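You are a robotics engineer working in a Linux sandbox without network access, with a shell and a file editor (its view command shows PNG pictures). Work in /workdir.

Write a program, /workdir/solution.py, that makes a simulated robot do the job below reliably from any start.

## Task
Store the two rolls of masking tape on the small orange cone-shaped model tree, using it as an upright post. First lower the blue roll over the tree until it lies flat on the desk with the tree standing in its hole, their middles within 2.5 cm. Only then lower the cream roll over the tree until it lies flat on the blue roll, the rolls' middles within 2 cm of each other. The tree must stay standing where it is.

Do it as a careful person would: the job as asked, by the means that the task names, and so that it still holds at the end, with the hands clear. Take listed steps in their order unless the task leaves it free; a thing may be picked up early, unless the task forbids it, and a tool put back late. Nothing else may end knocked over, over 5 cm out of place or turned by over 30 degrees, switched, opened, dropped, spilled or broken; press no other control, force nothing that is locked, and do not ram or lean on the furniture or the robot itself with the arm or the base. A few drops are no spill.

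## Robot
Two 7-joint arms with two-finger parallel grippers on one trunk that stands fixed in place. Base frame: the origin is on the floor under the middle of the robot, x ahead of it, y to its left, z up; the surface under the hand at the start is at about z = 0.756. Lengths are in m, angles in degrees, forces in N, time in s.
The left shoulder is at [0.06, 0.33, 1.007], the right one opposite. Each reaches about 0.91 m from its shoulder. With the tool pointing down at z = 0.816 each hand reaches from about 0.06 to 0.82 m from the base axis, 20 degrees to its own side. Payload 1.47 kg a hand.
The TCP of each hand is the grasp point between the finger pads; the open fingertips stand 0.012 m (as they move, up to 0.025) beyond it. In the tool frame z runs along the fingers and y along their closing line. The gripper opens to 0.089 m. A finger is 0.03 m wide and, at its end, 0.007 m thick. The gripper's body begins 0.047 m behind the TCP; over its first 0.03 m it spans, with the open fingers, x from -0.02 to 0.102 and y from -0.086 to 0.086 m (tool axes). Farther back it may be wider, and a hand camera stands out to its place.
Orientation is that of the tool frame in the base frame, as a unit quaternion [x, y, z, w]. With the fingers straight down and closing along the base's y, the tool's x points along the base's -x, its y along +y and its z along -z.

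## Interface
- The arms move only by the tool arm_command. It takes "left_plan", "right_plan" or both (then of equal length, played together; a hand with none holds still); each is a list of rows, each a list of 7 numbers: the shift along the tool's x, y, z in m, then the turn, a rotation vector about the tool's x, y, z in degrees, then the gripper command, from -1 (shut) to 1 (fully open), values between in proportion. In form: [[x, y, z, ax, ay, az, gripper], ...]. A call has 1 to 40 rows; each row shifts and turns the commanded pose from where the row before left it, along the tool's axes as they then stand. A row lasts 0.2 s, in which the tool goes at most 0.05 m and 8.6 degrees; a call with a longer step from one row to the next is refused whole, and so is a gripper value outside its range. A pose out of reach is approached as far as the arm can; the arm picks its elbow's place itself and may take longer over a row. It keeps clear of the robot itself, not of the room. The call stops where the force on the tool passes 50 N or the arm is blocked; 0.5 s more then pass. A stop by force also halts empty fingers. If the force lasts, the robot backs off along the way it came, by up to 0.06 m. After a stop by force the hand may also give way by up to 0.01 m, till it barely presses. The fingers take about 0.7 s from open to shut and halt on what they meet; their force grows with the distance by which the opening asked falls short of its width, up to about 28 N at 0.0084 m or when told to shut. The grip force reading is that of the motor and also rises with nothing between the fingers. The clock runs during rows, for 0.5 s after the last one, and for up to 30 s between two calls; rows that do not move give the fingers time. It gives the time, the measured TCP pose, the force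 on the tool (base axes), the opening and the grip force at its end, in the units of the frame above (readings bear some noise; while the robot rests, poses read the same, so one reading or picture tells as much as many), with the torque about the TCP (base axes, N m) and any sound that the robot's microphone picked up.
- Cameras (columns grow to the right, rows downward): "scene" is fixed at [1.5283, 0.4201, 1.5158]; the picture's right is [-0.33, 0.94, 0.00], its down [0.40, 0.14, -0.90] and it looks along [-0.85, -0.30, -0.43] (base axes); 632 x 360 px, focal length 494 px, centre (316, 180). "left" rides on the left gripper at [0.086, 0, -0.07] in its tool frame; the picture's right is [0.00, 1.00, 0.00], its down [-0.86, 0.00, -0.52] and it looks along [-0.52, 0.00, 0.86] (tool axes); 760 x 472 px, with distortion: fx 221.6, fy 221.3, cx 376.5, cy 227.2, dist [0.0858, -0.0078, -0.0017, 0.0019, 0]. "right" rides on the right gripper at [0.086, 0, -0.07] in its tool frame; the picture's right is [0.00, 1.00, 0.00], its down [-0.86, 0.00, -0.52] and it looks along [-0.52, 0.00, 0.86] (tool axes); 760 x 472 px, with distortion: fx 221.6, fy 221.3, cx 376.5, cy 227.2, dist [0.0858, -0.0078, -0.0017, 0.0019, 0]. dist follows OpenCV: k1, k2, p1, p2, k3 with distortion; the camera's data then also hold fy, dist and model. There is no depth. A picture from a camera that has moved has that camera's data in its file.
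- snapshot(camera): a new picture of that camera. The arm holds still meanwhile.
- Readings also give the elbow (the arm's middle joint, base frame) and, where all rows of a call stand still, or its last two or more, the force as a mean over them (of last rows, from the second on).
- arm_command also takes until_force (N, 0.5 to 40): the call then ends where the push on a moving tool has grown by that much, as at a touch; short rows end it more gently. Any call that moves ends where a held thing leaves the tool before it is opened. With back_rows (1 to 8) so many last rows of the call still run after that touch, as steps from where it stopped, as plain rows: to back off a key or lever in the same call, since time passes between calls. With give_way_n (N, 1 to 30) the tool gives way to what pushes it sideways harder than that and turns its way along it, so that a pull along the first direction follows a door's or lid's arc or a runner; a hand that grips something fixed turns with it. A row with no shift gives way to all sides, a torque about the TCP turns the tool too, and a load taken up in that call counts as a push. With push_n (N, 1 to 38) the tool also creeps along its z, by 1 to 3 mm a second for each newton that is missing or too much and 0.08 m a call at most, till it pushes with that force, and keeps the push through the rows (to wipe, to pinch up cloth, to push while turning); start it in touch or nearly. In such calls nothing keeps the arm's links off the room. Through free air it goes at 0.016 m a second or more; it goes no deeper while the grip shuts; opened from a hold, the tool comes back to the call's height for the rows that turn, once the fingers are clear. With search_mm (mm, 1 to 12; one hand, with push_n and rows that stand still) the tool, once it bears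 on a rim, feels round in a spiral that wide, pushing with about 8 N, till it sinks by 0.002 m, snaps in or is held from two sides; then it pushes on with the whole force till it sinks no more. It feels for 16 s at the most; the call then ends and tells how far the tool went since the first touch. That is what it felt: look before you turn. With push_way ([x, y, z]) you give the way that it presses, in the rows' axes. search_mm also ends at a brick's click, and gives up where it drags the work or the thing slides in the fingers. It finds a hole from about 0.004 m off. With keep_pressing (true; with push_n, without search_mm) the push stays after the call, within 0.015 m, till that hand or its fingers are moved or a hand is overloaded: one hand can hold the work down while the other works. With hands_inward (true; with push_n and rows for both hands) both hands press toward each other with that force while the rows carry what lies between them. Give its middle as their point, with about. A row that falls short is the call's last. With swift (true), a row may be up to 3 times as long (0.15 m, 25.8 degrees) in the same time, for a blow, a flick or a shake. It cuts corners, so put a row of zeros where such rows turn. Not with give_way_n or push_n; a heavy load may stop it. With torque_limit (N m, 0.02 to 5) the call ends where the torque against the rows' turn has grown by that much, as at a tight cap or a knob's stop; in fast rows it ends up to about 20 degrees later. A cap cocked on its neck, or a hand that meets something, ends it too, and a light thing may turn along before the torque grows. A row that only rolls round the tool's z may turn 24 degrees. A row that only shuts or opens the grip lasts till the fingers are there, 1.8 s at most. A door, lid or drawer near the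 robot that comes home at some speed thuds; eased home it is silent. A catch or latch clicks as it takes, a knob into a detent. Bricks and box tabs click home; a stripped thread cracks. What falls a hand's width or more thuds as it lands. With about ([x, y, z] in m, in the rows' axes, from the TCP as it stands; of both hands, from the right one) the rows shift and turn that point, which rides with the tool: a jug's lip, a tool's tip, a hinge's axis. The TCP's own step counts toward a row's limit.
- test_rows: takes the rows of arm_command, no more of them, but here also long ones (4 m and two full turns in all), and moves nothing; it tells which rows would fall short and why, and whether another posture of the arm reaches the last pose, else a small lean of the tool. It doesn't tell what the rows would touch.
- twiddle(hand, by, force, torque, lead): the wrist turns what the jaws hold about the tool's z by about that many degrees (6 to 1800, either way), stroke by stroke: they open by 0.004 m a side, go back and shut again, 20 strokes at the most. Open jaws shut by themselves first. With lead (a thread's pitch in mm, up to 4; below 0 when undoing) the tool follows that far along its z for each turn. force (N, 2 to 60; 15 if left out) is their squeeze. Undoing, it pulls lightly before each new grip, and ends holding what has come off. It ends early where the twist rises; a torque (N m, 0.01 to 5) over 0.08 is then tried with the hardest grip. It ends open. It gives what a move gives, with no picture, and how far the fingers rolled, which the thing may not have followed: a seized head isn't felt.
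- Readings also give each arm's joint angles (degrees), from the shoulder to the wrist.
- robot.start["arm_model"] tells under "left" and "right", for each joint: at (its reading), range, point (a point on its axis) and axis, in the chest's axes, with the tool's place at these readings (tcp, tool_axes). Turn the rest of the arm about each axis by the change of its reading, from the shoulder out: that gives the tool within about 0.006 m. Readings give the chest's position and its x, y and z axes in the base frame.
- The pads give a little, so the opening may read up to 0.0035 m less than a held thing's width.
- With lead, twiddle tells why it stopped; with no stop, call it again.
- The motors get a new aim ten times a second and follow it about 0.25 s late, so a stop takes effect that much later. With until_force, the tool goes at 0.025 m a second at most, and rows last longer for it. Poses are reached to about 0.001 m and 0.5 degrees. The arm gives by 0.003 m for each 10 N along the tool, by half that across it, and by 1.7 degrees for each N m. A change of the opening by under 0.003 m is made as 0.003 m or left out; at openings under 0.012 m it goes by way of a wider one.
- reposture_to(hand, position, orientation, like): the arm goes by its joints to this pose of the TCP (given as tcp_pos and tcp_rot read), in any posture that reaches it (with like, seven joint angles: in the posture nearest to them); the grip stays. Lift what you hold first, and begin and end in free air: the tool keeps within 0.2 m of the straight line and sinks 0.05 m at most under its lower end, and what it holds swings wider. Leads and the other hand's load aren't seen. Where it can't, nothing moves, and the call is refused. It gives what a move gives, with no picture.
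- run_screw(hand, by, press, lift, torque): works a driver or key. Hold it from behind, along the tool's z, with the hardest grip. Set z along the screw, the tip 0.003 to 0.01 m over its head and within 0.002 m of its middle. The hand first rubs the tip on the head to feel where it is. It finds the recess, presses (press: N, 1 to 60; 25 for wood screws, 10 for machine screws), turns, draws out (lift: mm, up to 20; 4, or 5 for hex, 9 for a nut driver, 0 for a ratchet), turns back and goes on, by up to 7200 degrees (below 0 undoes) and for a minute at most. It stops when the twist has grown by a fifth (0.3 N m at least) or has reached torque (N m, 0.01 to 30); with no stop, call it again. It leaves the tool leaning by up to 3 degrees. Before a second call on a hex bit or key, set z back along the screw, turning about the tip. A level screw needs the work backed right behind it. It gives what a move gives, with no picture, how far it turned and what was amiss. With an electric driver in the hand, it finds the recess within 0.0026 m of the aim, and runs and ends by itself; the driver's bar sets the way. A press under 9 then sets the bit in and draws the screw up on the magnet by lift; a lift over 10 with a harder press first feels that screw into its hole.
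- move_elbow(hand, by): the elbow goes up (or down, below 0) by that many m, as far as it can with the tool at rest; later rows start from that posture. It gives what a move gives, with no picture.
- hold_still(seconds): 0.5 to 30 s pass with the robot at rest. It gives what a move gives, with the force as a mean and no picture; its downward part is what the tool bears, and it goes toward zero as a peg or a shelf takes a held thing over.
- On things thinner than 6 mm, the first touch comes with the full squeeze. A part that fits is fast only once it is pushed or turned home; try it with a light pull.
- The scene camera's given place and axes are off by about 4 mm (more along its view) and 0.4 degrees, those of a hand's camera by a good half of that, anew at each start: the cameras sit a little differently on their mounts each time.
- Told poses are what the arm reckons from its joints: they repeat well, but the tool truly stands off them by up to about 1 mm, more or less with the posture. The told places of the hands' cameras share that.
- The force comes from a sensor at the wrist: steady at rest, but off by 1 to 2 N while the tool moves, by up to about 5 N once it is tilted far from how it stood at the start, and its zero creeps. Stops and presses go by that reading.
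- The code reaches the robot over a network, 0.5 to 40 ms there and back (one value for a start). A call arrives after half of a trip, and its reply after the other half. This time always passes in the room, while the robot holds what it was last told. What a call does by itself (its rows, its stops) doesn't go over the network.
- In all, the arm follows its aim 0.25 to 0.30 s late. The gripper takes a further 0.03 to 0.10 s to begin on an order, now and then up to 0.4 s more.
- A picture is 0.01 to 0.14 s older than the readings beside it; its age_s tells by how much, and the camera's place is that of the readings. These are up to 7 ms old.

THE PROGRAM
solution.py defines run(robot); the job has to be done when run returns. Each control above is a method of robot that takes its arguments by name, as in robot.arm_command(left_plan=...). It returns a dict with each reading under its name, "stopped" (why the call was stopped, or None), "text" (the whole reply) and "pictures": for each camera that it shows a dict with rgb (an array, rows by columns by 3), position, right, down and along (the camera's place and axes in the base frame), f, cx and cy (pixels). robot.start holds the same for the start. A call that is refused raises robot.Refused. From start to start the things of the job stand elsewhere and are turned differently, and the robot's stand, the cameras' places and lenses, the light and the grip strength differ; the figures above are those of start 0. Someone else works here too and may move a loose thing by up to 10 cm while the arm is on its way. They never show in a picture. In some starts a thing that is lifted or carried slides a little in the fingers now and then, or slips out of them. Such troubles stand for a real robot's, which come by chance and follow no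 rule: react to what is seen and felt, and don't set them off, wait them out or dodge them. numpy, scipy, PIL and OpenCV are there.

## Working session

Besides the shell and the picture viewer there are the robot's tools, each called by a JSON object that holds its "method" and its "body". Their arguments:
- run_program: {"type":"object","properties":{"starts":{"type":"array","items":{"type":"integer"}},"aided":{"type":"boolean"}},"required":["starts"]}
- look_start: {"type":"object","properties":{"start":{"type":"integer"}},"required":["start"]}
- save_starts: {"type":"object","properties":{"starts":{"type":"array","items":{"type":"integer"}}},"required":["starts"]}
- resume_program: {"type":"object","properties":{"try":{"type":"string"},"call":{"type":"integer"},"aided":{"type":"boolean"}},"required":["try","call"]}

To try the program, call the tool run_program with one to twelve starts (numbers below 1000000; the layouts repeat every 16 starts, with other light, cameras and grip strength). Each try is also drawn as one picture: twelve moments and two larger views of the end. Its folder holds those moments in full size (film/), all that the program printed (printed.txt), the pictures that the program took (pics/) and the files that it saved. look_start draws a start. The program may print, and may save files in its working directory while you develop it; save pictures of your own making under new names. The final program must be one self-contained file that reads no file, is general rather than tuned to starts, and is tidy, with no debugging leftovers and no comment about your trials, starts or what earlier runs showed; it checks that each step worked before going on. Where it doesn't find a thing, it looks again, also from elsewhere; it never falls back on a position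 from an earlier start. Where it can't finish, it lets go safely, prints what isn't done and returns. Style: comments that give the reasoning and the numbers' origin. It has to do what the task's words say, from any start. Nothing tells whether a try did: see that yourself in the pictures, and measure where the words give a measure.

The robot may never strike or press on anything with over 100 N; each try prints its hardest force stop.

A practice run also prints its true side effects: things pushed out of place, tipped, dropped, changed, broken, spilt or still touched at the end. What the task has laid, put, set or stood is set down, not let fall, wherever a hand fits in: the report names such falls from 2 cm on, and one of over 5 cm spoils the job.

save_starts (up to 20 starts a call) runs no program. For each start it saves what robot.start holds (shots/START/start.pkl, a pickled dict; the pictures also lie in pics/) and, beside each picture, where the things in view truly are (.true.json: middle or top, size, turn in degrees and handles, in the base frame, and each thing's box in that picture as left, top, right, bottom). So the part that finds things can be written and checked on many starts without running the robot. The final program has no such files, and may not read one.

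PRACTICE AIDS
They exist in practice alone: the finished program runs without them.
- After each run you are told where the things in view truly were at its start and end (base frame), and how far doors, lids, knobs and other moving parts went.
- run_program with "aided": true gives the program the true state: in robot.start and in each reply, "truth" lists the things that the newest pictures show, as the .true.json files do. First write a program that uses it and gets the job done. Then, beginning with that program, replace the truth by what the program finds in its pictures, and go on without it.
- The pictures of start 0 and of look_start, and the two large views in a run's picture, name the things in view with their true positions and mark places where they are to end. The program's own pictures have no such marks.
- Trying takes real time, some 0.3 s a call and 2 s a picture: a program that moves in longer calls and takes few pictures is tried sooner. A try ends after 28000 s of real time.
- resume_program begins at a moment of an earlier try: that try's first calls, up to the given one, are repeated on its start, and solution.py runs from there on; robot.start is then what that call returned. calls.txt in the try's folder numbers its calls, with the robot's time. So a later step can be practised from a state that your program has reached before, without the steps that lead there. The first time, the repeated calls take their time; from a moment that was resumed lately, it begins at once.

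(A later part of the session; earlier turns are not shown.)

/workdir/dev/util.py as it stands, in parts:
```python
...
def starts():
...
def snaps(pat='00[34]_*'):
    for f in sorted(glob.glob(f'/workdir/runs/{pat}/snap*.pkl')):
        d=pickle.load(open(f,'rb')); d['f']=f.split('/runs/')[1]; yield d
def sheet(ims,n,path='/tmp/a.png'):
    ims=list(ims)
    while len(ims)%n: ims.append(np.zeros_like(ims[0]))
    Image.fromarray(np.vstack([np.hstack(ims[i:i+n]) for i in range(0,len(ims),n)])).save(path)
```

View /tmp/a.png

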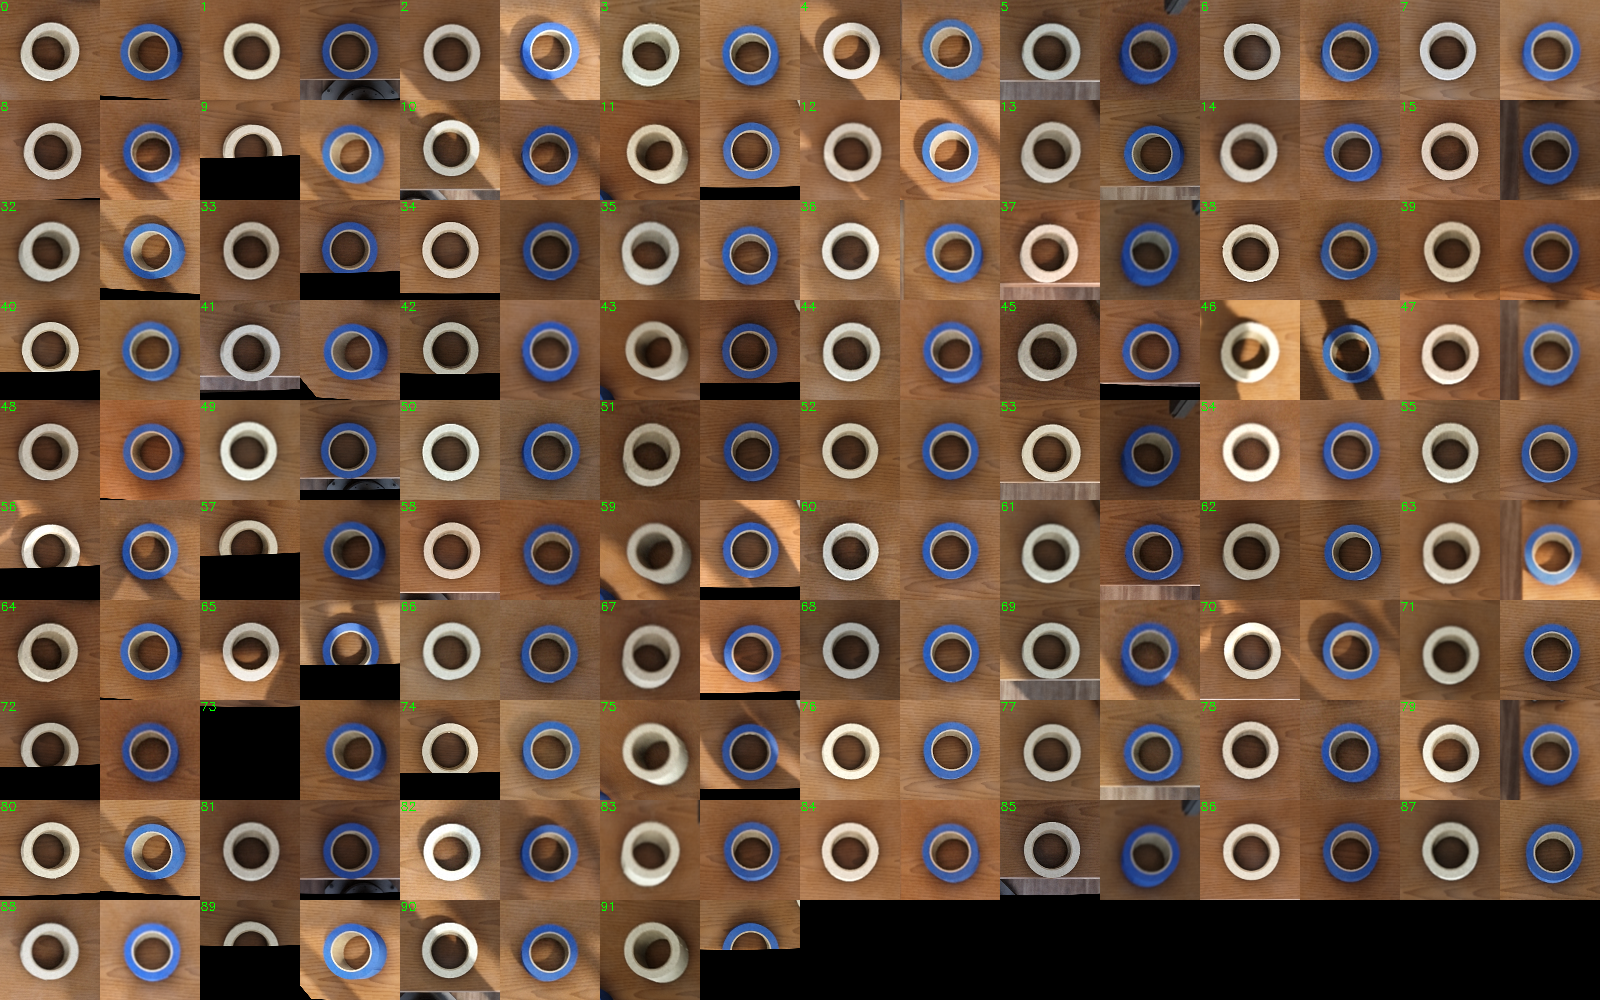

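View /tmp/b.png

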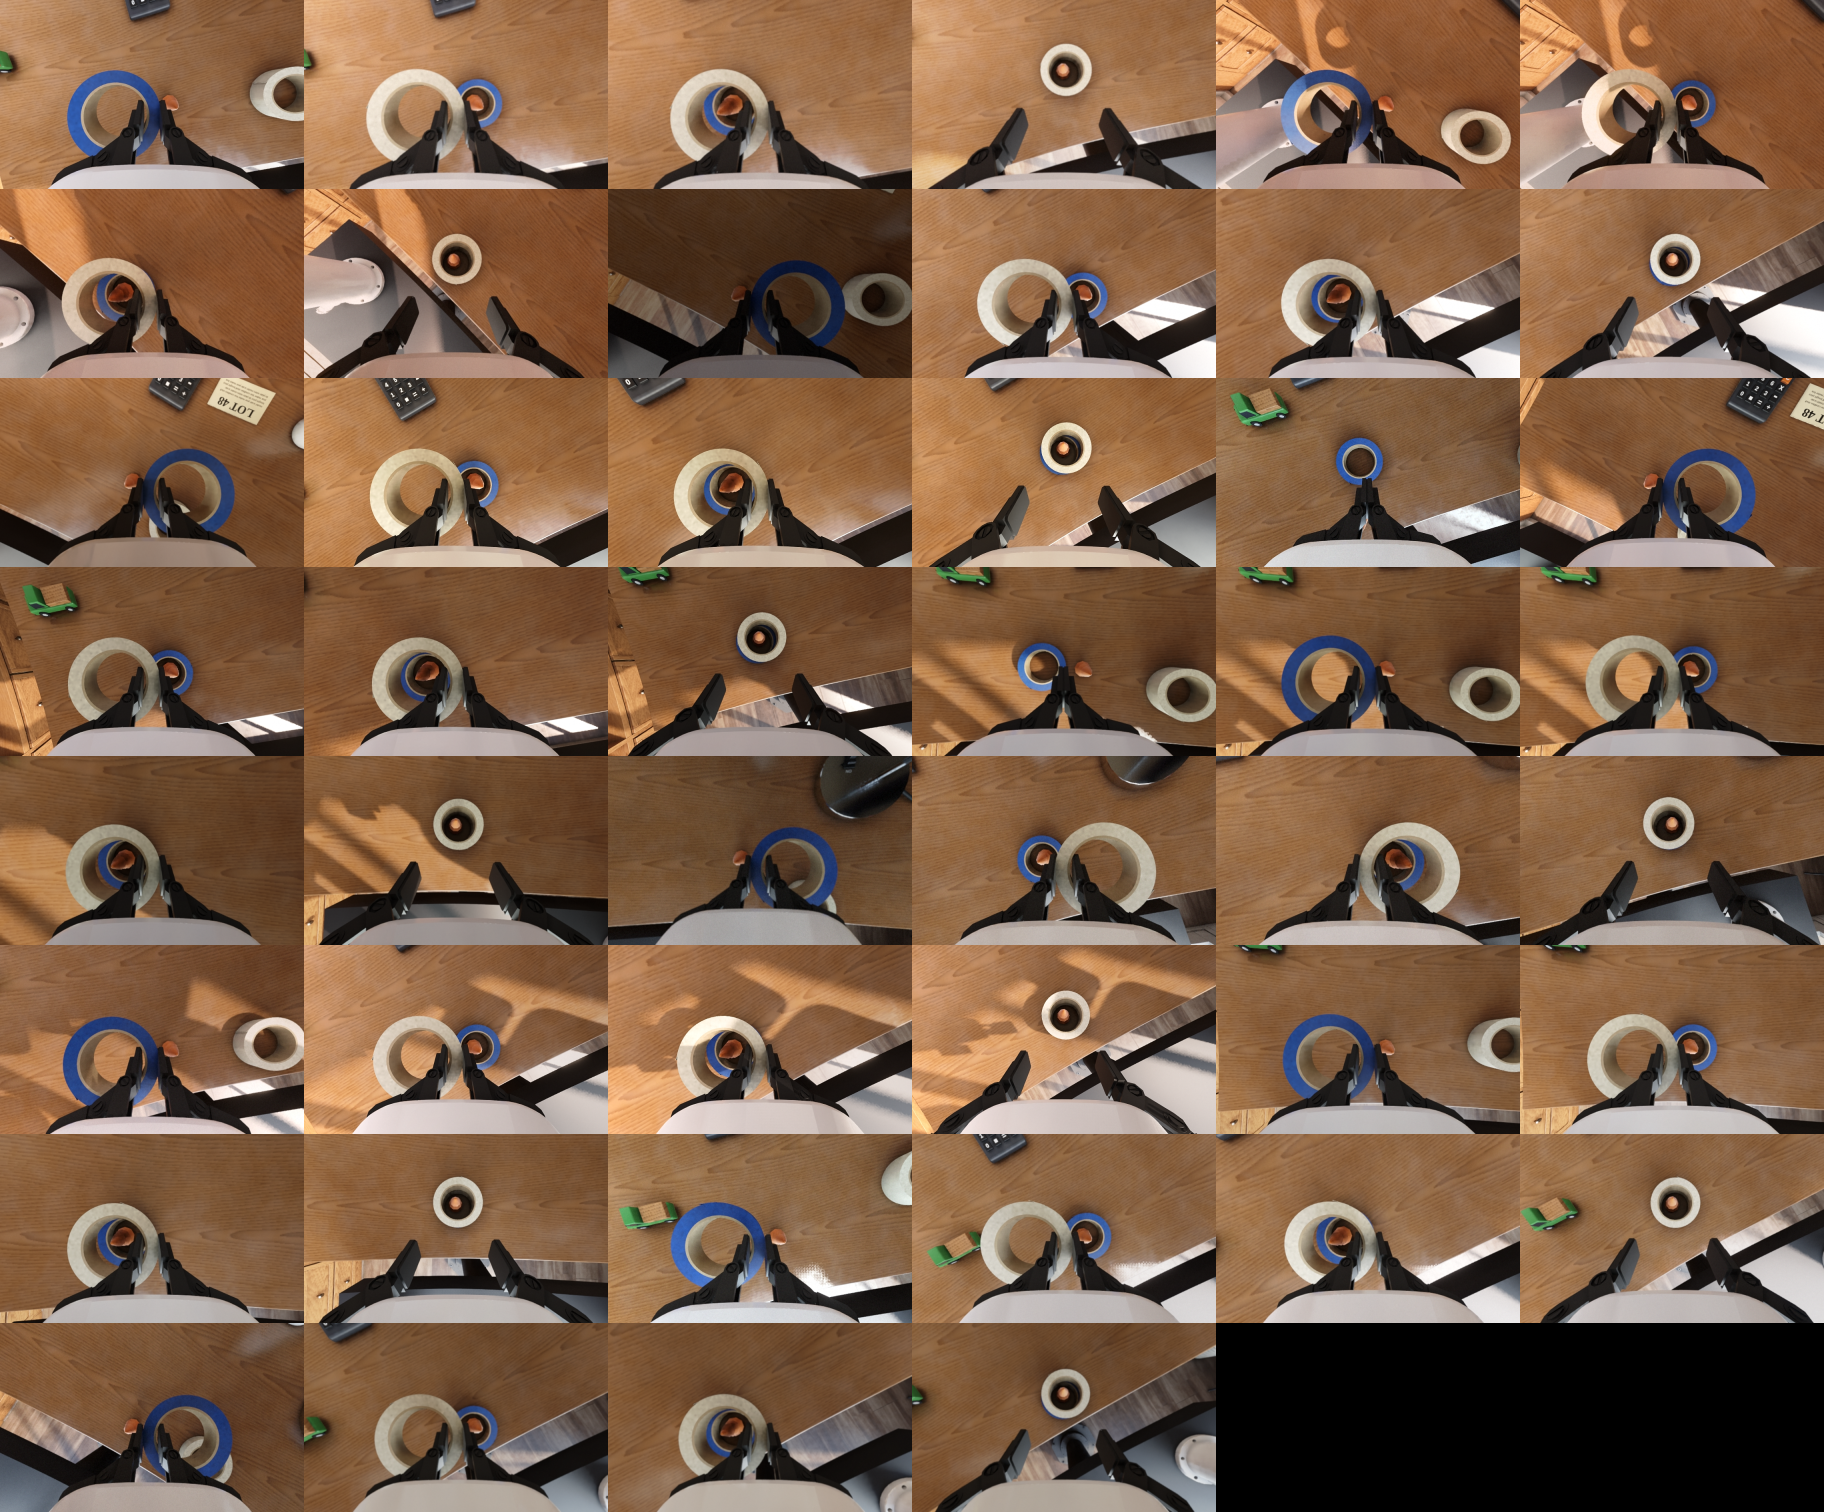

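```bash
cd /workdir; ls; ls dev runs; cat dev/proto.py; cat dev/util.py
```

```text
dev
pics
runs
shots
solution.py
start0
dev:
proto.py
util.py

runs:
002_start7
003_start0
003_start11
003_start7
004_start17
004_start18
004_start19
004_start20
004_start21
004_start22
004_start24
004_start25
004_start26
004_start28
004_start29
004_start30
005_start22
import numpy as np, pickle, json
from scipy.spatial.transform import Rotation as Rot
Z0=0.756; TAU=np.radians(30); UP=np.array([0,0,1.])
SH={'left':np.array([0.06,0.33]),'right':np.array([0.06,-0.33])}
def wrap(a): return (a+np.pi)%(2*np.pi)-np.pi
def axes(psi,tau=TAU):
    h=np.array([np.cos(psi),np.sin(psi),0]); z=np.sin(tau)*h-np.cos(tau)*UP; x=np.cos(tau)*h+np.sin(tau)*UP
    return np.stack([x,np.cross(z,x),z],1)
def gcmd(w): return float(np.clip(w/0.0445-1,-1,1))
def run(robot):
    import io,contextlib
    with open('log.txt','w') as f, contextlib.redirect_stdout(f): run2(robot)
def run2(robot):
    S={'r':robot.start,'g':{'left':1.0,'right':1.0},'n':0,'psi':{},'tau':{'left':0.,'right':0.}}
    K={}
    def note(r):
        for t in r.get('truth',[]):
            if t['name']=='model tree': K['tree']=t
        rolls=[t for t in r.get('truth',[]) if t['name']=='masking tape']
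        if 'blue' not in K:
            rolls.sort(key=lambda t:t['centre'][1]); K['cream'],K['blue']=rolls[0],rolls[-1]; return
        if len(rolls)==2:
            d=lambda a,b:np.linalg.norm(np.array(a['centre'])-b['centre'])
            if min(d(rolls[0],K['blue']),d(rolls[1],K['cream']))>min(d(rolls[1],K['blue']),d(rolls[0],K['cream'])): rolls.reverse()
            K['blue'],K['cream']=rolls
        elif len(rolls)==1:
            d=lambda b:np.linalg.norm(np.array(rolls[0]['centre'])-b['centre'])
            o='cream' if S.get('cur')=='blue' else 'blue'
            K[o if d(K[o])<0.003 else S['cur']]=rolls[0]
    note(robot.start)
    def pose(h): return np.array(S['r'][h+'_tcp_pos']),Rot.from_quat(S['r'][h+'_tcp_rot']).as_matrix()
    for h in SH:
        p,_=pose(h); az=np.arctan2(*(p[:2]-SH[h])[::-1]); q7=S['r'][h+'_joint angles'][6]
        print(h,'az',np.degrees(az),S['r'][h+'_joint angles'])
        S['psi'][h]=np.pi*(np.sign(q7) if h=='left' else -np.sign(q7))
    def rows(h,p,psi,tau,step,n=None):
        p0,R0=pose(h); a0,t0=S['psi'][h],S['tau'][h]
        m=max(1,int(np.ceil(max(np.linalg.norm(p-p0)/step,np.degrees(np.hypot(psi-a0,tau-t0))/7.5))))
        if n is None: return m
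        out=[]; Rp,pp=R0,p0
        for i in range(1,n+1):
            f=i/n; R=axes(a0+(psi-a0)*f,t0+(tau-t0)*f); q=p0+(p-p0)*f
            out.append([float(v) for v in (*(Rp.T@(q-pp)),*np.degrees(Rot.from_matrix(Rp.T@R).as_rotvec()),S['g'][h])]); Rp,pp=R,q
        return out
    def moves(T,step=0.035,**kw):
        n=max(rows(h,np.array(t[0]),t[1],t[2],step) for h,t in T.items())
        r=robot.arm_command(**{h+'_plan':rows(h,np.array(t[0]),t[1],t[2],step,n) for h,t in T.items()},**kw); S['r']=r
        for h,t in T.items():
            S['psi'][h],S['tau'][h]=t[1],t[2]; p,R=pose(h)
            print(f"t={r['t']} {h} to",np.round(t[0],3),round(np.degrees(t[1])),'err',np.round((p-t[0])*1000,1),round(np.degrees(Rot.from_matrix(R.T@axes(t[1],t[2])).magnitude()),1),'q',r[h+'_joint angles'],'elb',r[h+'_elbow'],'F',r[h+'_contact_force'],'o',r[h+'_opening'],r[h+'_grip_force'],r['stopped'] or '')
        return r
    def move(h,p,psi=None,w=None,**kw):
        if w is not None: S['g'][h]=gcmd(w)
        return moves({h:(np.array(p),S['psi'][h] if psi is None else psi,TAU)},**kw)
    def grip(h,w):
        S['g'][h]=gcmd(w); r=robot.arm_command(**{h+'_plan':[[0,0,0,0,0,0,S['g'][h]]]}); S['r']=r
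        print('grip',w,r[h+'_opening'],r[h+'_grip_force'],r[h+'_contact_force'],r['stopped'] or '')
    def snap(c,tag):
        r=robot.snapshot(camera=c); note(r)
        d={'pic':r['pictures'][c],'K':dict(K),'tag':tag,'cam':c,'cur':S.get('cur'),'r':{k:v for k,v in S['r'].items() if k not in('pictures','truth','text','arm_model')}}
        pickle.dump(d,open(f'snap{S["n"]:02d}_{c}_{tag}.pkl','wb')); S['n']+=1
        print('   snap',tag,{k:(v['centre'],v['tilt']) for k,v in K.items()})
    PARK={'left':(np.array([0.36,0.46,Z0+0.2]),np.radians(-80),TAU),'right':(np.array([0.36,-0.46,Z0+0.2]),np.radians(80),TAU)}
    moves({h:(np.array([0.36,pose(h)[0][1],Z0+0.2]),S['psi'][h],0.) for h in SH})
    moves({h:(PARK[h][0],S['psi'][h]*0.6,0.) for h in SH})
    moves(PARK)
    snap('left','park'); snap('right','park')
    def tcp_for(c,psi,s,z):
        R=axes(psi); h=np.array([np.cos(psi),np.sin(psi),0])
        p=np.array([c[0],c[1],z])-s*0.0445*R[:,1]+(0.006-0.0125)*h
        return p
    def comfort(h,p,psi):
        w=p-0.247*axes(psi)[:,2]; v=w[:2]-SH[h]; d=np.hypot(*v); az=np.arctan2(v[1],v[0])
        return 20*max(0,0.30-d)+20*max(0,d-0.52)+3*max(0,abs(psi-az)-np.radians(110))+1.0*w[0]+2*max(0,abs(w[1])-0.45)
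    PS=np.radians(np.arange(-150,151,15))
    for k,name in enumerate(['blue','cream']):
        S['cur']=name
        for attempt in range(4):
            c=np.array(K[name]['centre']); T=np.array(K['tree']['centre'])
            h='left' if c[1]+T[1]>0 else 'right'; o='right' if h=='left' else 'left'
            if np.linalg.norm(pose(o)[0]-PARK[o][0])>0.02: moves({o:PARK[o]})
            zg=Z0+0.0115+0.025*np.cos(TAU)
            def cost(psi,s):
                p=tcp_for(c,psi,s,zg); w=p-0.07*axes(psi)[:,2]
                return comfort(h,p,psi)+10*max(0,0.14-np.hypot(*(w-T)[:2]))+p[0]
            psi,s=min(((a,s) for a in PS for s in(1,-1)),key=lambda x:cost(*x))
            print('PICK',name,h,np.degrees(psi),s)
            move(h,tcp_for(c,psi,s,Z0+0.15),psi,w=0.046); snap(h,'hover')
            for z in (0.075,None):
                if np.linalg.norm(np.array(K[name]['centre'])-c)>0.005: break
                if z: move(h,tcp_for(c,psi,s,Z0+z))
                else: move(h,tcp_for(c,psi,s,zg),step=0.005,until_force=5)
                snap(h,'low' if z else 'bottom')
            if np.linalg.norm(np.array(K[name]['centre'])-c)>0.005:
                p=pose(h)[0]; move(h,[p[0],p[1],Z0+0.15]); snap(h,'moved'); continue
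            grip(h,0)
            move(h,pose(h)[0]+[0,0,0.1]); snap(h,'lifted')
            print('rel',np.round(pose(h)[1].T@(np.array(K[name]['centre'])-pose(h)[0]),4))
            if S['r'][h+'_opening']<0.01: snap('scene','lost'); continue
            T=np.array(K['tree']['centre'])
            psi2=min(PS,key=lambda a:comfort(h,tcp_for(T,a,s,zg),a)+0.02*abs(a-psi))
            move(h,tcp_for(T,psi2,s,zg+0.1)+s*0.09*axes(psi2)[:,1],psi2,step=0.03); snap(h,'beside')
            if S['r'][h+'_opening']<0.01: snap('scene','lost'); continue
            move(h,tcp_for(T,psi2,s,zg+0.1)-s*0.007*axes(psi2)[:,1],psi2,step=0.03); snap(h,'over')
            if S['r'][h+'_opening']<0.01: snap('scene','lost'); continue
            for dz in (0.06,):
                p,R=pose(h); rel=np.array(K[name]['centre'])-p; T=np.array(K['tree']['centre'])
                print('rel',np.round(R.T@rel,4))
                goal=T-s*0.007*axes(psi2)[:,1]-0.003*np.array([np.cos(psi2),np.sin(psi2),0]); goal[2]=Z0+0.0125+dz
                move(h,goal-rel,step=0.01); snap(h,'lower')
            p,R=pose(h); rel=np.array(K[name]['centre'])-p
            goal[2]=Z0+0.0125+0.025*k+0.008
            move(h,goal-rel,step=0.005,until_force=4); snap(h,'near')
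            move(h,pose(h)[0]-[0,0,0.016],step=0.0015,until_force=4); snap(h,'down')
            grip(h,S['r'][h+'_opening']+0.007)
            move(h,pose(h)[0]+[0,0,0.04],step=0.008); move(h,pose(h)[0]+[0,0,0.08]); snap(h,'after')
            move(h,np.array([T[0],T[1],Z0+0.15])-0.085*np.array([np.cos(psi2),np.sin(psi2),0]),w=0.089); snap(h,'check')
            break
    moves(PARK); snap('scene','end')
import numpy as np, cv2, json, pickle
from PIL import Image
def project(pic,P):
    P=np.asarray(P,float); d=P-np.asarray(pic['position'])
    z=d@np.asarray(pic['along']); x=d@np.asarray(pic['right'])/z; y=d@np.asarray(pic['down'])/z
    if 'dist' in pic:
        k1,k2,p1,p2,k3=pic['dist']; r2=x*x+y*y; s=1+r2*(k1+r2*(k2+r2*k3))
        x,y=x*s+2*p1*x*y+p2*(r2+2*x*x), y*s+p1*(r2+2*y*y)+2*p2*x*y
    return np.stack([pic['f']*x+pic['cx'],pic.get('fy',pic['f'])*y+pic['cy']],-1)
def load(path):
    p=json.load(open(path+'.json')); p['rgb']=np.array(Image.open(path+'.png').convert('RGB')); return p
def circ(c,r,z,n=64):
    a=np.linspace(0,2*np.pi,n); return np.stack([c[0]+r*np.cos(a),c[1]+r*np.sin(a),z+0*a],1)
def crop(pic,c,half,k,curves=()):
    u,v=project(pic,c); u0,v0=int(u-half),int(v-half)
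    M=np.array([[k,0,-(u0-0.5)*k-0.5],[0,k,-(v0-0.5)*k-0.5]],float)
    im=cv2.warpAffine(pic['rgb'],M,(2*half*k,2*half*k),flags=cv2.INTER_CUBIC)
    for cu in curves:
        q=project(pic,cu)@M[:,:2].T+M[:,2]
        cv2.polylines(im,[np.round(q*16).astype(np.int32)],False,(0,255,0),1,cv2.LINE_AA,4)
    return im
def plane(pic,o,ex,ey,w,h,res):
    X,Y=np.meshgrid(np.arange(w)*res,np.arange(h)*res)
    P=np.array(o)+X[...,None]*np.array(ex)+Y[...,None]*np.array(ey)
    q=project(pic,P).astype(np.float32)
    return cv2.remap(pic['rgb'],q[...,0],q[...,1],cv2.INTER_CUBIC)
import glob,os
def starts():
    out=[]
    for s in sorted(int(os.path.basename(p)) for p in glob.glob('/workdir/shots/*')):
        d=pickle.load(open(f'/workdir/shots/{s}/start.pkl','rb')); th={}
        for c in ['scene','left','right']:
            for t in json.load(open(f'/workdir/shots/{s}/pics/000_{c}.true.json'))['things']:
                if 'centre' in t: th[(t['name'],tuple(t['centre']))]=t
        rolls=sorted((t for k,t in th.items() if k[0]=='masking tape'),key=lambda t:t['centre'][1])
        K={'cream':rolls[0],'blue':rolls[-1],'tree':[t for k,t in th.items() if k[0]=='model tree'][0]}
        out.append((s,d,K))
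    return out
def snaps(pat='00[34]_*'):
    for f in sorted(glob.glob(f'/workdir/runs/{pat}/snap*.pkl')):
        d=pickle.load(open(f,'rb')); d['f']=f.split('/runs/')[1]; yield d
def sheet(ims,n,path='/tmp/a.png'):
    ims=list(ims)
    while len(ims)%n: ims.append(np.zeros_like(ims[0]))
    Image.fromarray(np.vstack([np.hstack(ims[i:i+n]) for i in range(0,len(ims),n)])).save(path)
```

View /workdir/start0/pics/000_left.png

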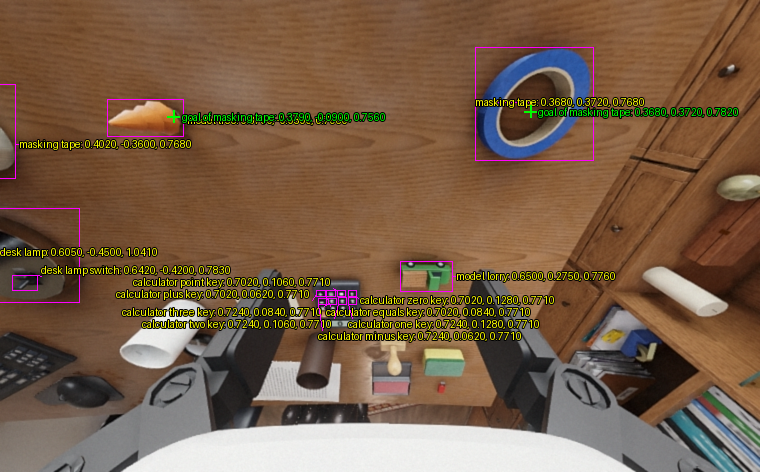

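```bash
cd /workdir/dev; python -c "
from util import *
ims=[]
for d in snaps('004_start18'):
    if d['cam']=='scene': continue
    im=d['pic']['rgb'].copy(); cv2.putText(im,d['f'].split('/')[1],(5,20),0,0.6,(255,255,0),2); ims.append(cv2.resize(im,(570,354),interpolation=cv2.INTER_AREA))
print(len(ims))
sheet(ims[:12],3)
sheet(ims[12:24],3,'/tmp/b.png')
"
```

```text
32
```

View /tmp/a.png

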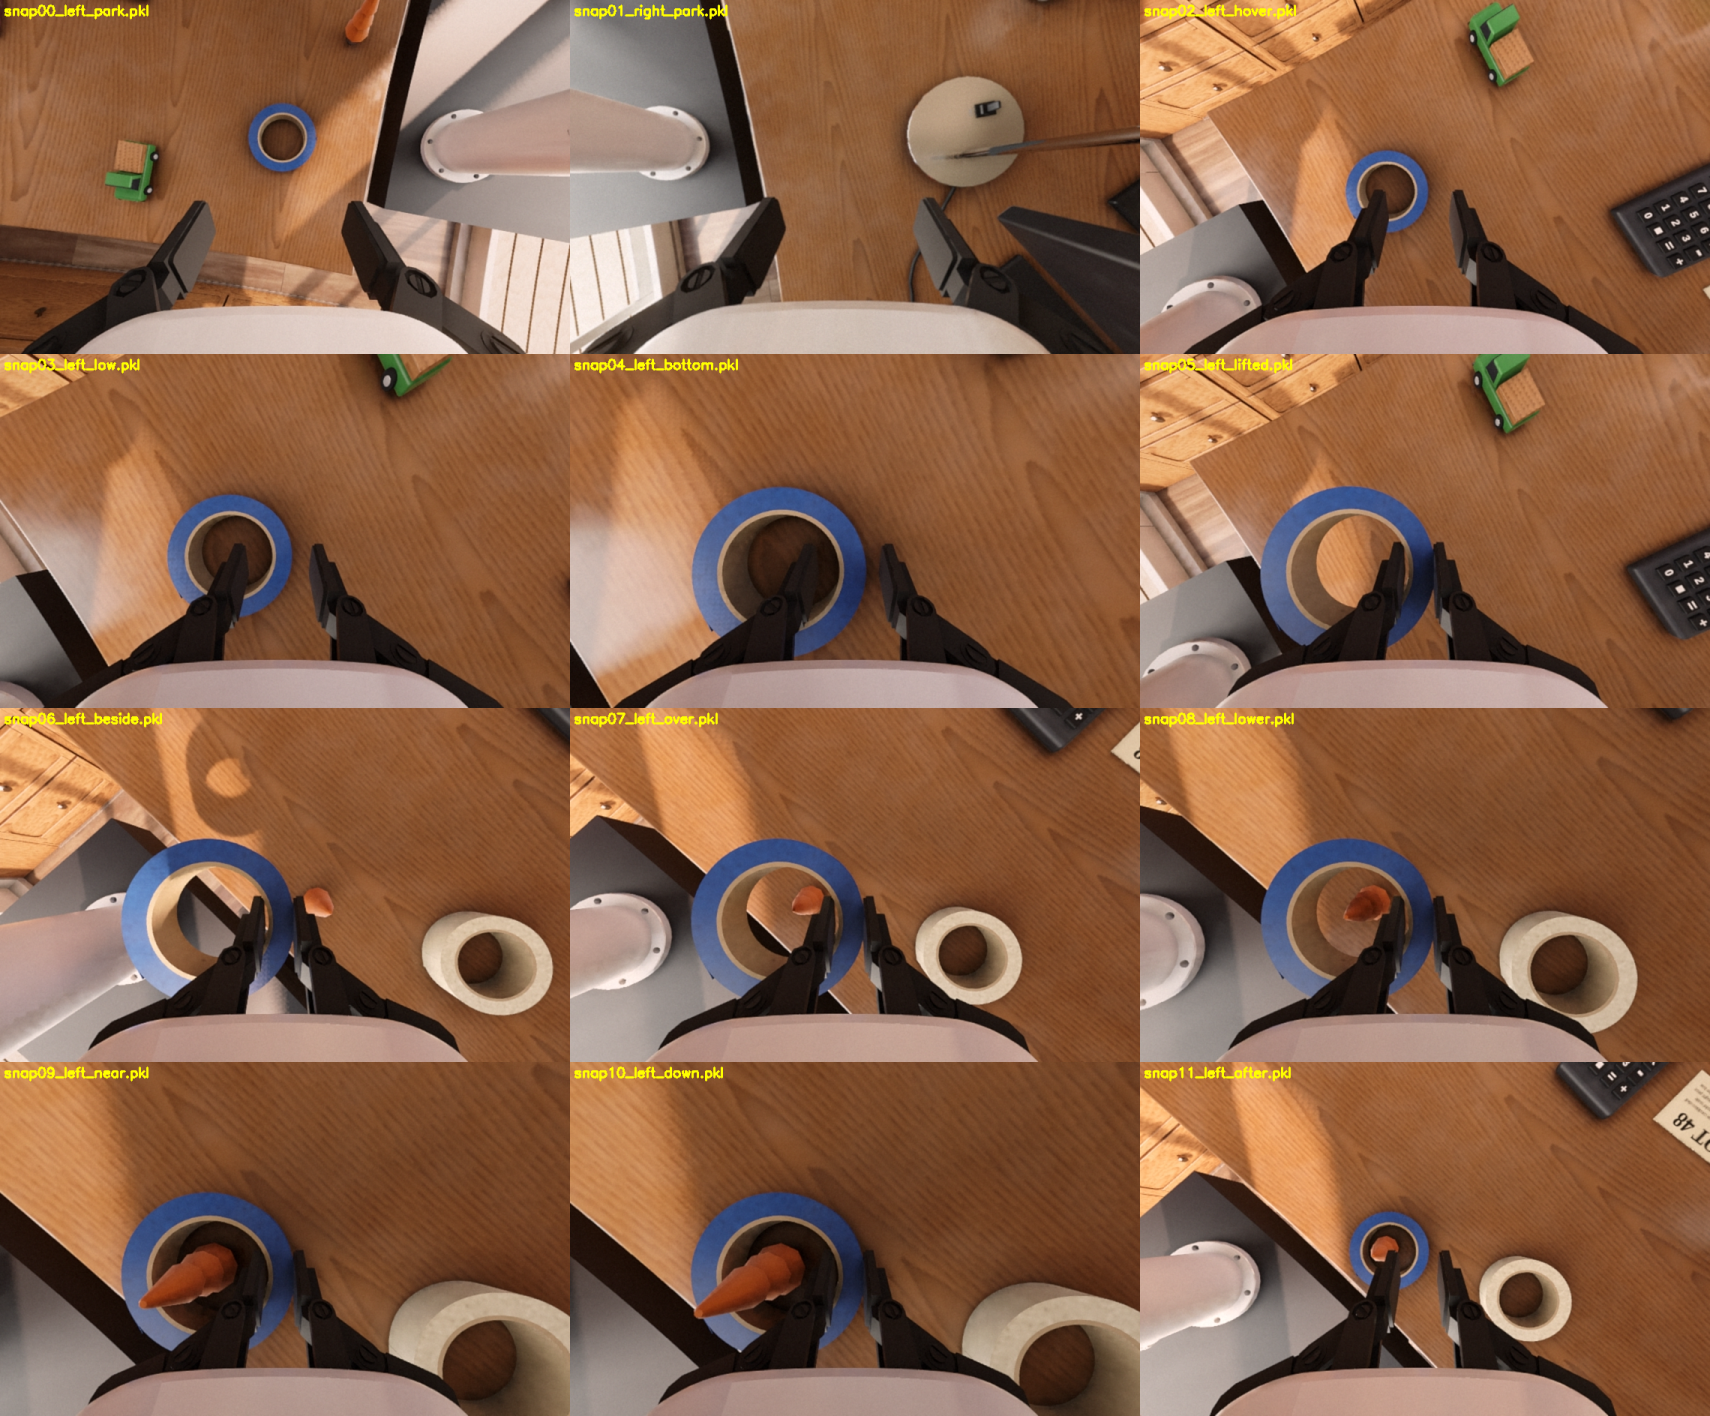

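```bash
cd /workdir/dev; python -c "
from util import *
from collections import Counter
c=Counter()
for s,d,K in starts():
    c[tuple((k,tuple(v['size']),v['centre'][2]) for k,v in K.items())]+=1
for k,v in c.items(): print(v,k)
c=Counter()
for d in snaps():
    if d['tag']=='park': c[tuple((k,tuple(v['size']),v['centre'][2]) for k,v in d['K'].items())]+=1
for k,v in c.items(): print(v,k)
for d in snaps('004_start18'):
    print(d['f'],{k:(v['centre'],v['size'],v['tilt']) for k,v in d['K'].items()})
"
```

```text
76 (('cream', (0.112, 0.112, 0.025), 0.768), ('blue', (0.112, 0.112, 0.025), 0.768), ('tree', (0.037, 0.038, 0.08), 0.796))
30 (('tree', (0.037, 0.038, 0.08), 0.796), ('cream', (0.112, 0.112, 0.025), 0.768), ('blue', (0.112, 0.112, 0.025), 0.768))
004_start18/snap00_left_park.pkl {'tree': ([0.284, 0.184, 0.796], [0.037, 0.038, 0.08], 0), 'cream': ([0.377, -0.006, 0.768], [0.112, 0.112, 0.025], 0), 'blue': ([0.372, 0.371, 0.768], [0.112, 0.112, 0.025], 0)}
004_start18/snap01_right_park.pkl {'tree': ([0.284, 0.184, 0.796], [0.037, 0.038, 0.08], 0), 'cream': ([0.377, -0.006, 0.768], [0.112, 0.112, 0.025], 0), 'blue': ([0.372, 0.371, 0.768], [0.112, 0.112, 0.025], 0)}
004_start18/snap02_left_hover.pkl {'tree': ([0.284, 0.184, 0.796], [0.037, 0.038, 0.08], 0), 'cream': ([0.377, -0.006, 0.768], [0.112, 0.112, 0.025], 0), 'blue': ([0.372, 0.371, 0.768], [0.112, 0.112, 0.025], 0)}
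004_start18/snap03_left_low.pkl {'tree': ([0.284, 0.184, 0.796], [0.037, 0.038, 0.08], 0), 'cream': ([0.377, -0.006, 0.768], [0.112, 0.112, 0.025], 0), 'blue': ([0.372, 0.371, 0.768], [0.112, 0.112, 0.025], 0)}
004_start18/snap04_left_bottom.pkl {'tree': ([0.284, 0.184, 0.796], [0.037, 0.038, 0.08], 0), 'cream': ([0.377, -0.006, 0.768], [0.112, 0.112, 0.025], 0), 'blue': ([0.372, 0.371, 0.768], [0.112, 0.112, 0.025], 0)}
004_start18/snap05_left_lifted.pkl {'tree': ([0.284, 0.184, 0.796], [0.037, 0.038, 0.08], 0), 'cream': ([0.377, -0.006, 0.768], [0.112, 0.112, 0.025], 0), 'blue': ([0.371, 0.371, 0.869], [0.112, 0.112, 0.025], 0)}
004_start18/snap06_left_beside.pkl {'tree': ([0.284, 0.184, 0.796], [0.037, 0.038, 0.08], 0), 'cream': ([0.377, -0.006, 0.768], [0.112, 0.112, 0.025], 0), 'blue': ([0.22, 0.25, 0.867], [0.112, 0.112, 0.025], 3)}
004_start18/snap07_left_over.pkl {'tree': ([0.284, 0.184, 0.796], [0.037, 0.038, 0.08], 0), 'cream': ([0.377, -0.006, 0.768], [0.112, 0.112, 0.025], 0), 'blue': ([0.29, 0.179, 0.867], [0.112, 0.112, 0.025], 3)}
004_start18/snap08_left_lower.pkl {'tree': ([0.284, 0.184, 0.796], [0.037, 0.038, 0.08], 0), 'cream': ([0.377, -0.006, 0.768], [0.112, 0.112, 0.025], 0), 'blue': ([0.287, 0.177, 0.829], [0.112, 0.112, 0.025], 3)}
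004_start18/snap09_left_near.pkl {'tree': ([0.284, 0.184, 0.796], [0.037, 0.038, 0.08], 0), 'cream': ([0.377, -0.006, 0.768], [0.112, 0.112, 0.025], 0), 'blue': ([0.287, 0.177, 0.777], [0.112, 0.112, 0.025], 4)}
004_start18/snap10_left_down.pkl {'tree': ([0.284, 0.184, 0.796], [0.037, 0.038, 0.08], 0), 'cream': ([0.377, -0.006, 0.768], [0.112, 0.112, 0.025], 0), 'blue': ([0.287, 0.177, 0.772], [0.112, 0.112, 0.025], 3)}
004_start18/snap11_left_after.pkl {'tree': ([0.284, 0.184, 0.796], [0.037, 0.038, 0.08], 0), 'cream': ([0.377, -0.006, 0.768], [0.112, 0.112, 0.025], 0), 'blue': ([0.287, 0.177, 0.768], [0.112, 0.112, 0.025], 0)}
004_start18/snap12_left_check.pkl {'tree': ([0.284, 0.184, 0.796], [0.037, 0.038, 0.08], 0), 'cream': ([0.377, -0.006, 0.768], [0.112, 0.112, 0.025], 0), 'blue': ([0.287, 0.177, 0.768], [0.112, 0.112, 0.025], 0)}
004_start18/snap13_left_hover.pkl {'tree': ([0.284, 0.184, 0.796], [0.037, 0.038, 0.08], 0), 'cream': ([0.377, -0.006, 0.768], [0.112, 0.112, 0.025], 0), 'blue': ([0.287, 0.177, 0.768], [0.112, 0.112, 0.025], 0)}
004_start18/snap14_left_low.pkl {'tree': ([0.284, 0.184, 0.796], [0.037, 0.038, 0.08], 0), 'cream': ([0.377, -0.006, 0.768], [0.112, 0.112, 0.025], 0), 'blue': ([0.287, 0.177, 0.768], [0.112, 0.112, 0.025], 0)}
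004_start18/snap15_left_bottom.pkl {'tree': ([0.284, 0.184, 0.796], [0.037, 0.038, 0.08], 0), 'cream': ([0.377, -0.006, 0.768], [0.112, 0.112, 0.025], 0), 'blue': ([0.287, 0.177, 0.768], [0.112, 0.112, 0.025], 0)}
004_start18/snap16_left_lifted.pkl {'tree': ([0.284, 0.184, 0.796], [0.037, 0.038, 0.08], 0), 'cream': ([0.387, -0.02, 0.768], [0.112, 0.112, 0.025], 0), 'blue': ([0.287, 0.177, 0.768], [0.112, 0.112, 0.025], 0)}
004_start18/snap17_scene_lost.pkl {'tree': ([0.284, 0.184, 0.796], [0.037, 0.038, 0.08], 0), 'cream': ([0.387, -0.02, 0.768], [0.112, 0.112, 0.025], 0), 'blue': ([0.287, 0.177, 0.768], [0.112, 0.112, 0.025], 0)}
004_start18/snap18_left_hover.pkl {'tree': ([0.284, 0.184, 0.796], [0.037, 0.038, 0.08], 0), 'cream': ([0.387, -0.02, 0.768], [0.112, 0.112, 0.025], 0), 'blue': ([0.287, 0.177, 0.768], [0.112, 0.112, 0.025], 0)}
004_start18/snap19_left_low.pkl {'tree': ([0.284, 0.184, 0.796], [0.037, 0.038, 0.08], 0), 'cream': ([0.387, -0.02, 0.768], [0.112, 0.112, 0.025], 0), 'blue': ([0.287, 0.177, 0.768], [0.112, 0.112, 0.025], 0)}
004_start18/snap20_left_bottom.pkl {'tree': ([0.284, 0.184, 0.796], [0.037, 0.038, 0.08], 0), 'cream': ([0.387, -0.02, 0.768], [0.112, 0.112, 0.025], 0), 'blue': ([0.287, 0.177, 0.768], [0.112, 0.112, 0.025], 0)}
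004_start18/snap21_left_lifted.pkl {'tree': ([0.284, 0.184, 0.796], [0.037, 0.038, 0.08], 0), 'cream': ([0.401, -0.042, 0.768], [0.112, 0.112, 0.025], 0), 'blue': ([0.287, 0.177, 0.768], [0.112, 0.112, 0.025], 0)}
004_start18/snap22_scene_lost.pkl {'tree': ([0.284, 0.184, 0.796], [0.037, 0.038, 0.08], 0), 'cream': ([0.401, -0.042, 0.768], [0.112, 0.112, 0.025], 0), 'blue': ([0.287, 0.177, 0.768], [0.112, 0.112, 0.025], 0)}
004_start18/snap23_left_hover.pkl {'tree': ([0.284, 0.184, 0.796], [0.037, 0.038, 0.08], 0), 'cream': ([0.401, -0.042, 0.768], [0.112, 0.112, 0.025], 0), 'blue': ([0.287, 0.177, 0.768], [0.112, 0.112, 0.025], 0)}
004_start18/snap24_left_low.pkl {'tree': ([0.284, 0.184, 0.796], [0.037, 0.038, 0.08], 0), 'cream': ([0.401, -0.042, 0.768], [0.112, 0.112, 0.025], 0), 'blue': ([0.287, 0.177, 0.768], [0.112, 0.112, 0.025], 0)}
004_start18/snap25_left_bottom.pkl {'tree': ([0.284, 0.184, 0.796], [0.037, 0.038, 0.08], 0), 'cream': ([0.401, -0.042, 0.768], [0.112, 0.112, 0.025], 0), 'blue': ([0.287, 0.177, 0.768], [0.112, 0.112, 0.025], 0)}
004_start18/snap26_left_lifted.pkl {'tree': ([0.284, 0.184, 0.796], [0.037, 0.038, 0.08], 0), 'cream': ([0.4, -0.041, 0.869], [0.112, 0.112, 0.025], 1), 'blue': ([0.287, 0.177, 0.768], [0.112, 0.112, 0.025], 0)}
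004_start18/snap27_left_beside.pkl {'tree': ([0.284, 0.184, 0.796], [0.037, 0.038, 0.08], 0), 'cream': ([0.219, 0.248, 0.869], [0.112, 0.112, 0.025], 5), 'blue': ([0.287, 0.177, 0.768], [0.112, 0.112, 0.025], 0)}
004_start18/snap28_left_over.pkl {'tree': ([0.284, 0.184, 0.796], [0.037, 0.038, 0.08], 0), 'cream': ([0.291, 0.182, 0.868], [0.112, 0.112, 0.025], 5), 'blue': ([0.287, 0.177, 0.768], [0.112, 0.112, 0.025], 0)}
004_start18/snap29_left_lower.pkl {'tree': ([0.284, 0.184, 0.796], [0.037, 0.038, 0.08], 0), 'cream': ([0.285, 0.177, 0.829], [0.112, 0.112, 0.025], 4), 'blue': ([0.287, 0.177, 0.768], [0.112, 0.112, 0.025], 0)}
004_start18/snap30_left_near.pkl {'tree': ([0.284, 0.184, 0.796], [0.037, 0.038, 0.08], 0), 'cream': ([0.288, 0.178, 0.801], [0.112, 0.112, 0.025], 4), 'blue': ([0.287, 0.177, 0.768], [0.112, 0.112, 0.025], 0)}
004_start18/snap31_left_down.pkl {'tree': ([0.284, 0.184, 0.796], [0.037, 0.038, 0.08], 0), 'cream': ([0.288, 0.178, 0.798], [0.112, 0.112, 0.025], 4), 'blue': ([0.287, 0.177, 0.768], [0.112, 0.112, 0.025], 0)}
004_start18/snap32_left_after.pkl {'tree': ([0.284, 0.184, 0.796], [0.037, 0.038, 0.08], 0), 'cream': ([0.289, 0.177, 0.793], [0.112, 0.112, 0.025], 0), 'blue': ([0.287, 0.177, 0.768], [0.112, 0.112, 0.025], 0)}
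004_start18/snap33_left_check.pkl {'tree': ([0.284, 0.184, 0.796], [0.037, 0.038, 0.08], 0), 'cream': ([0.289, 0.177, 0.793], [0.112, 0.112, 0.025], 0), 'blue': ([0.287, 0.177, 0.768], [0.112, 0.112, 0.025], 0)}
004_start18/snap34_scene_end.pkl {'tree': ([0.284, 0.184, 0.796], [0.037, 0.038, 0.08], 0), 'cream': ([0.289, 0.177, 0.793], [0.112, 0.112, 0.025], 0), 'blue': ([0.287, 0.177, 0.768], [0.112, 0.112, 0.025], 0)}
```

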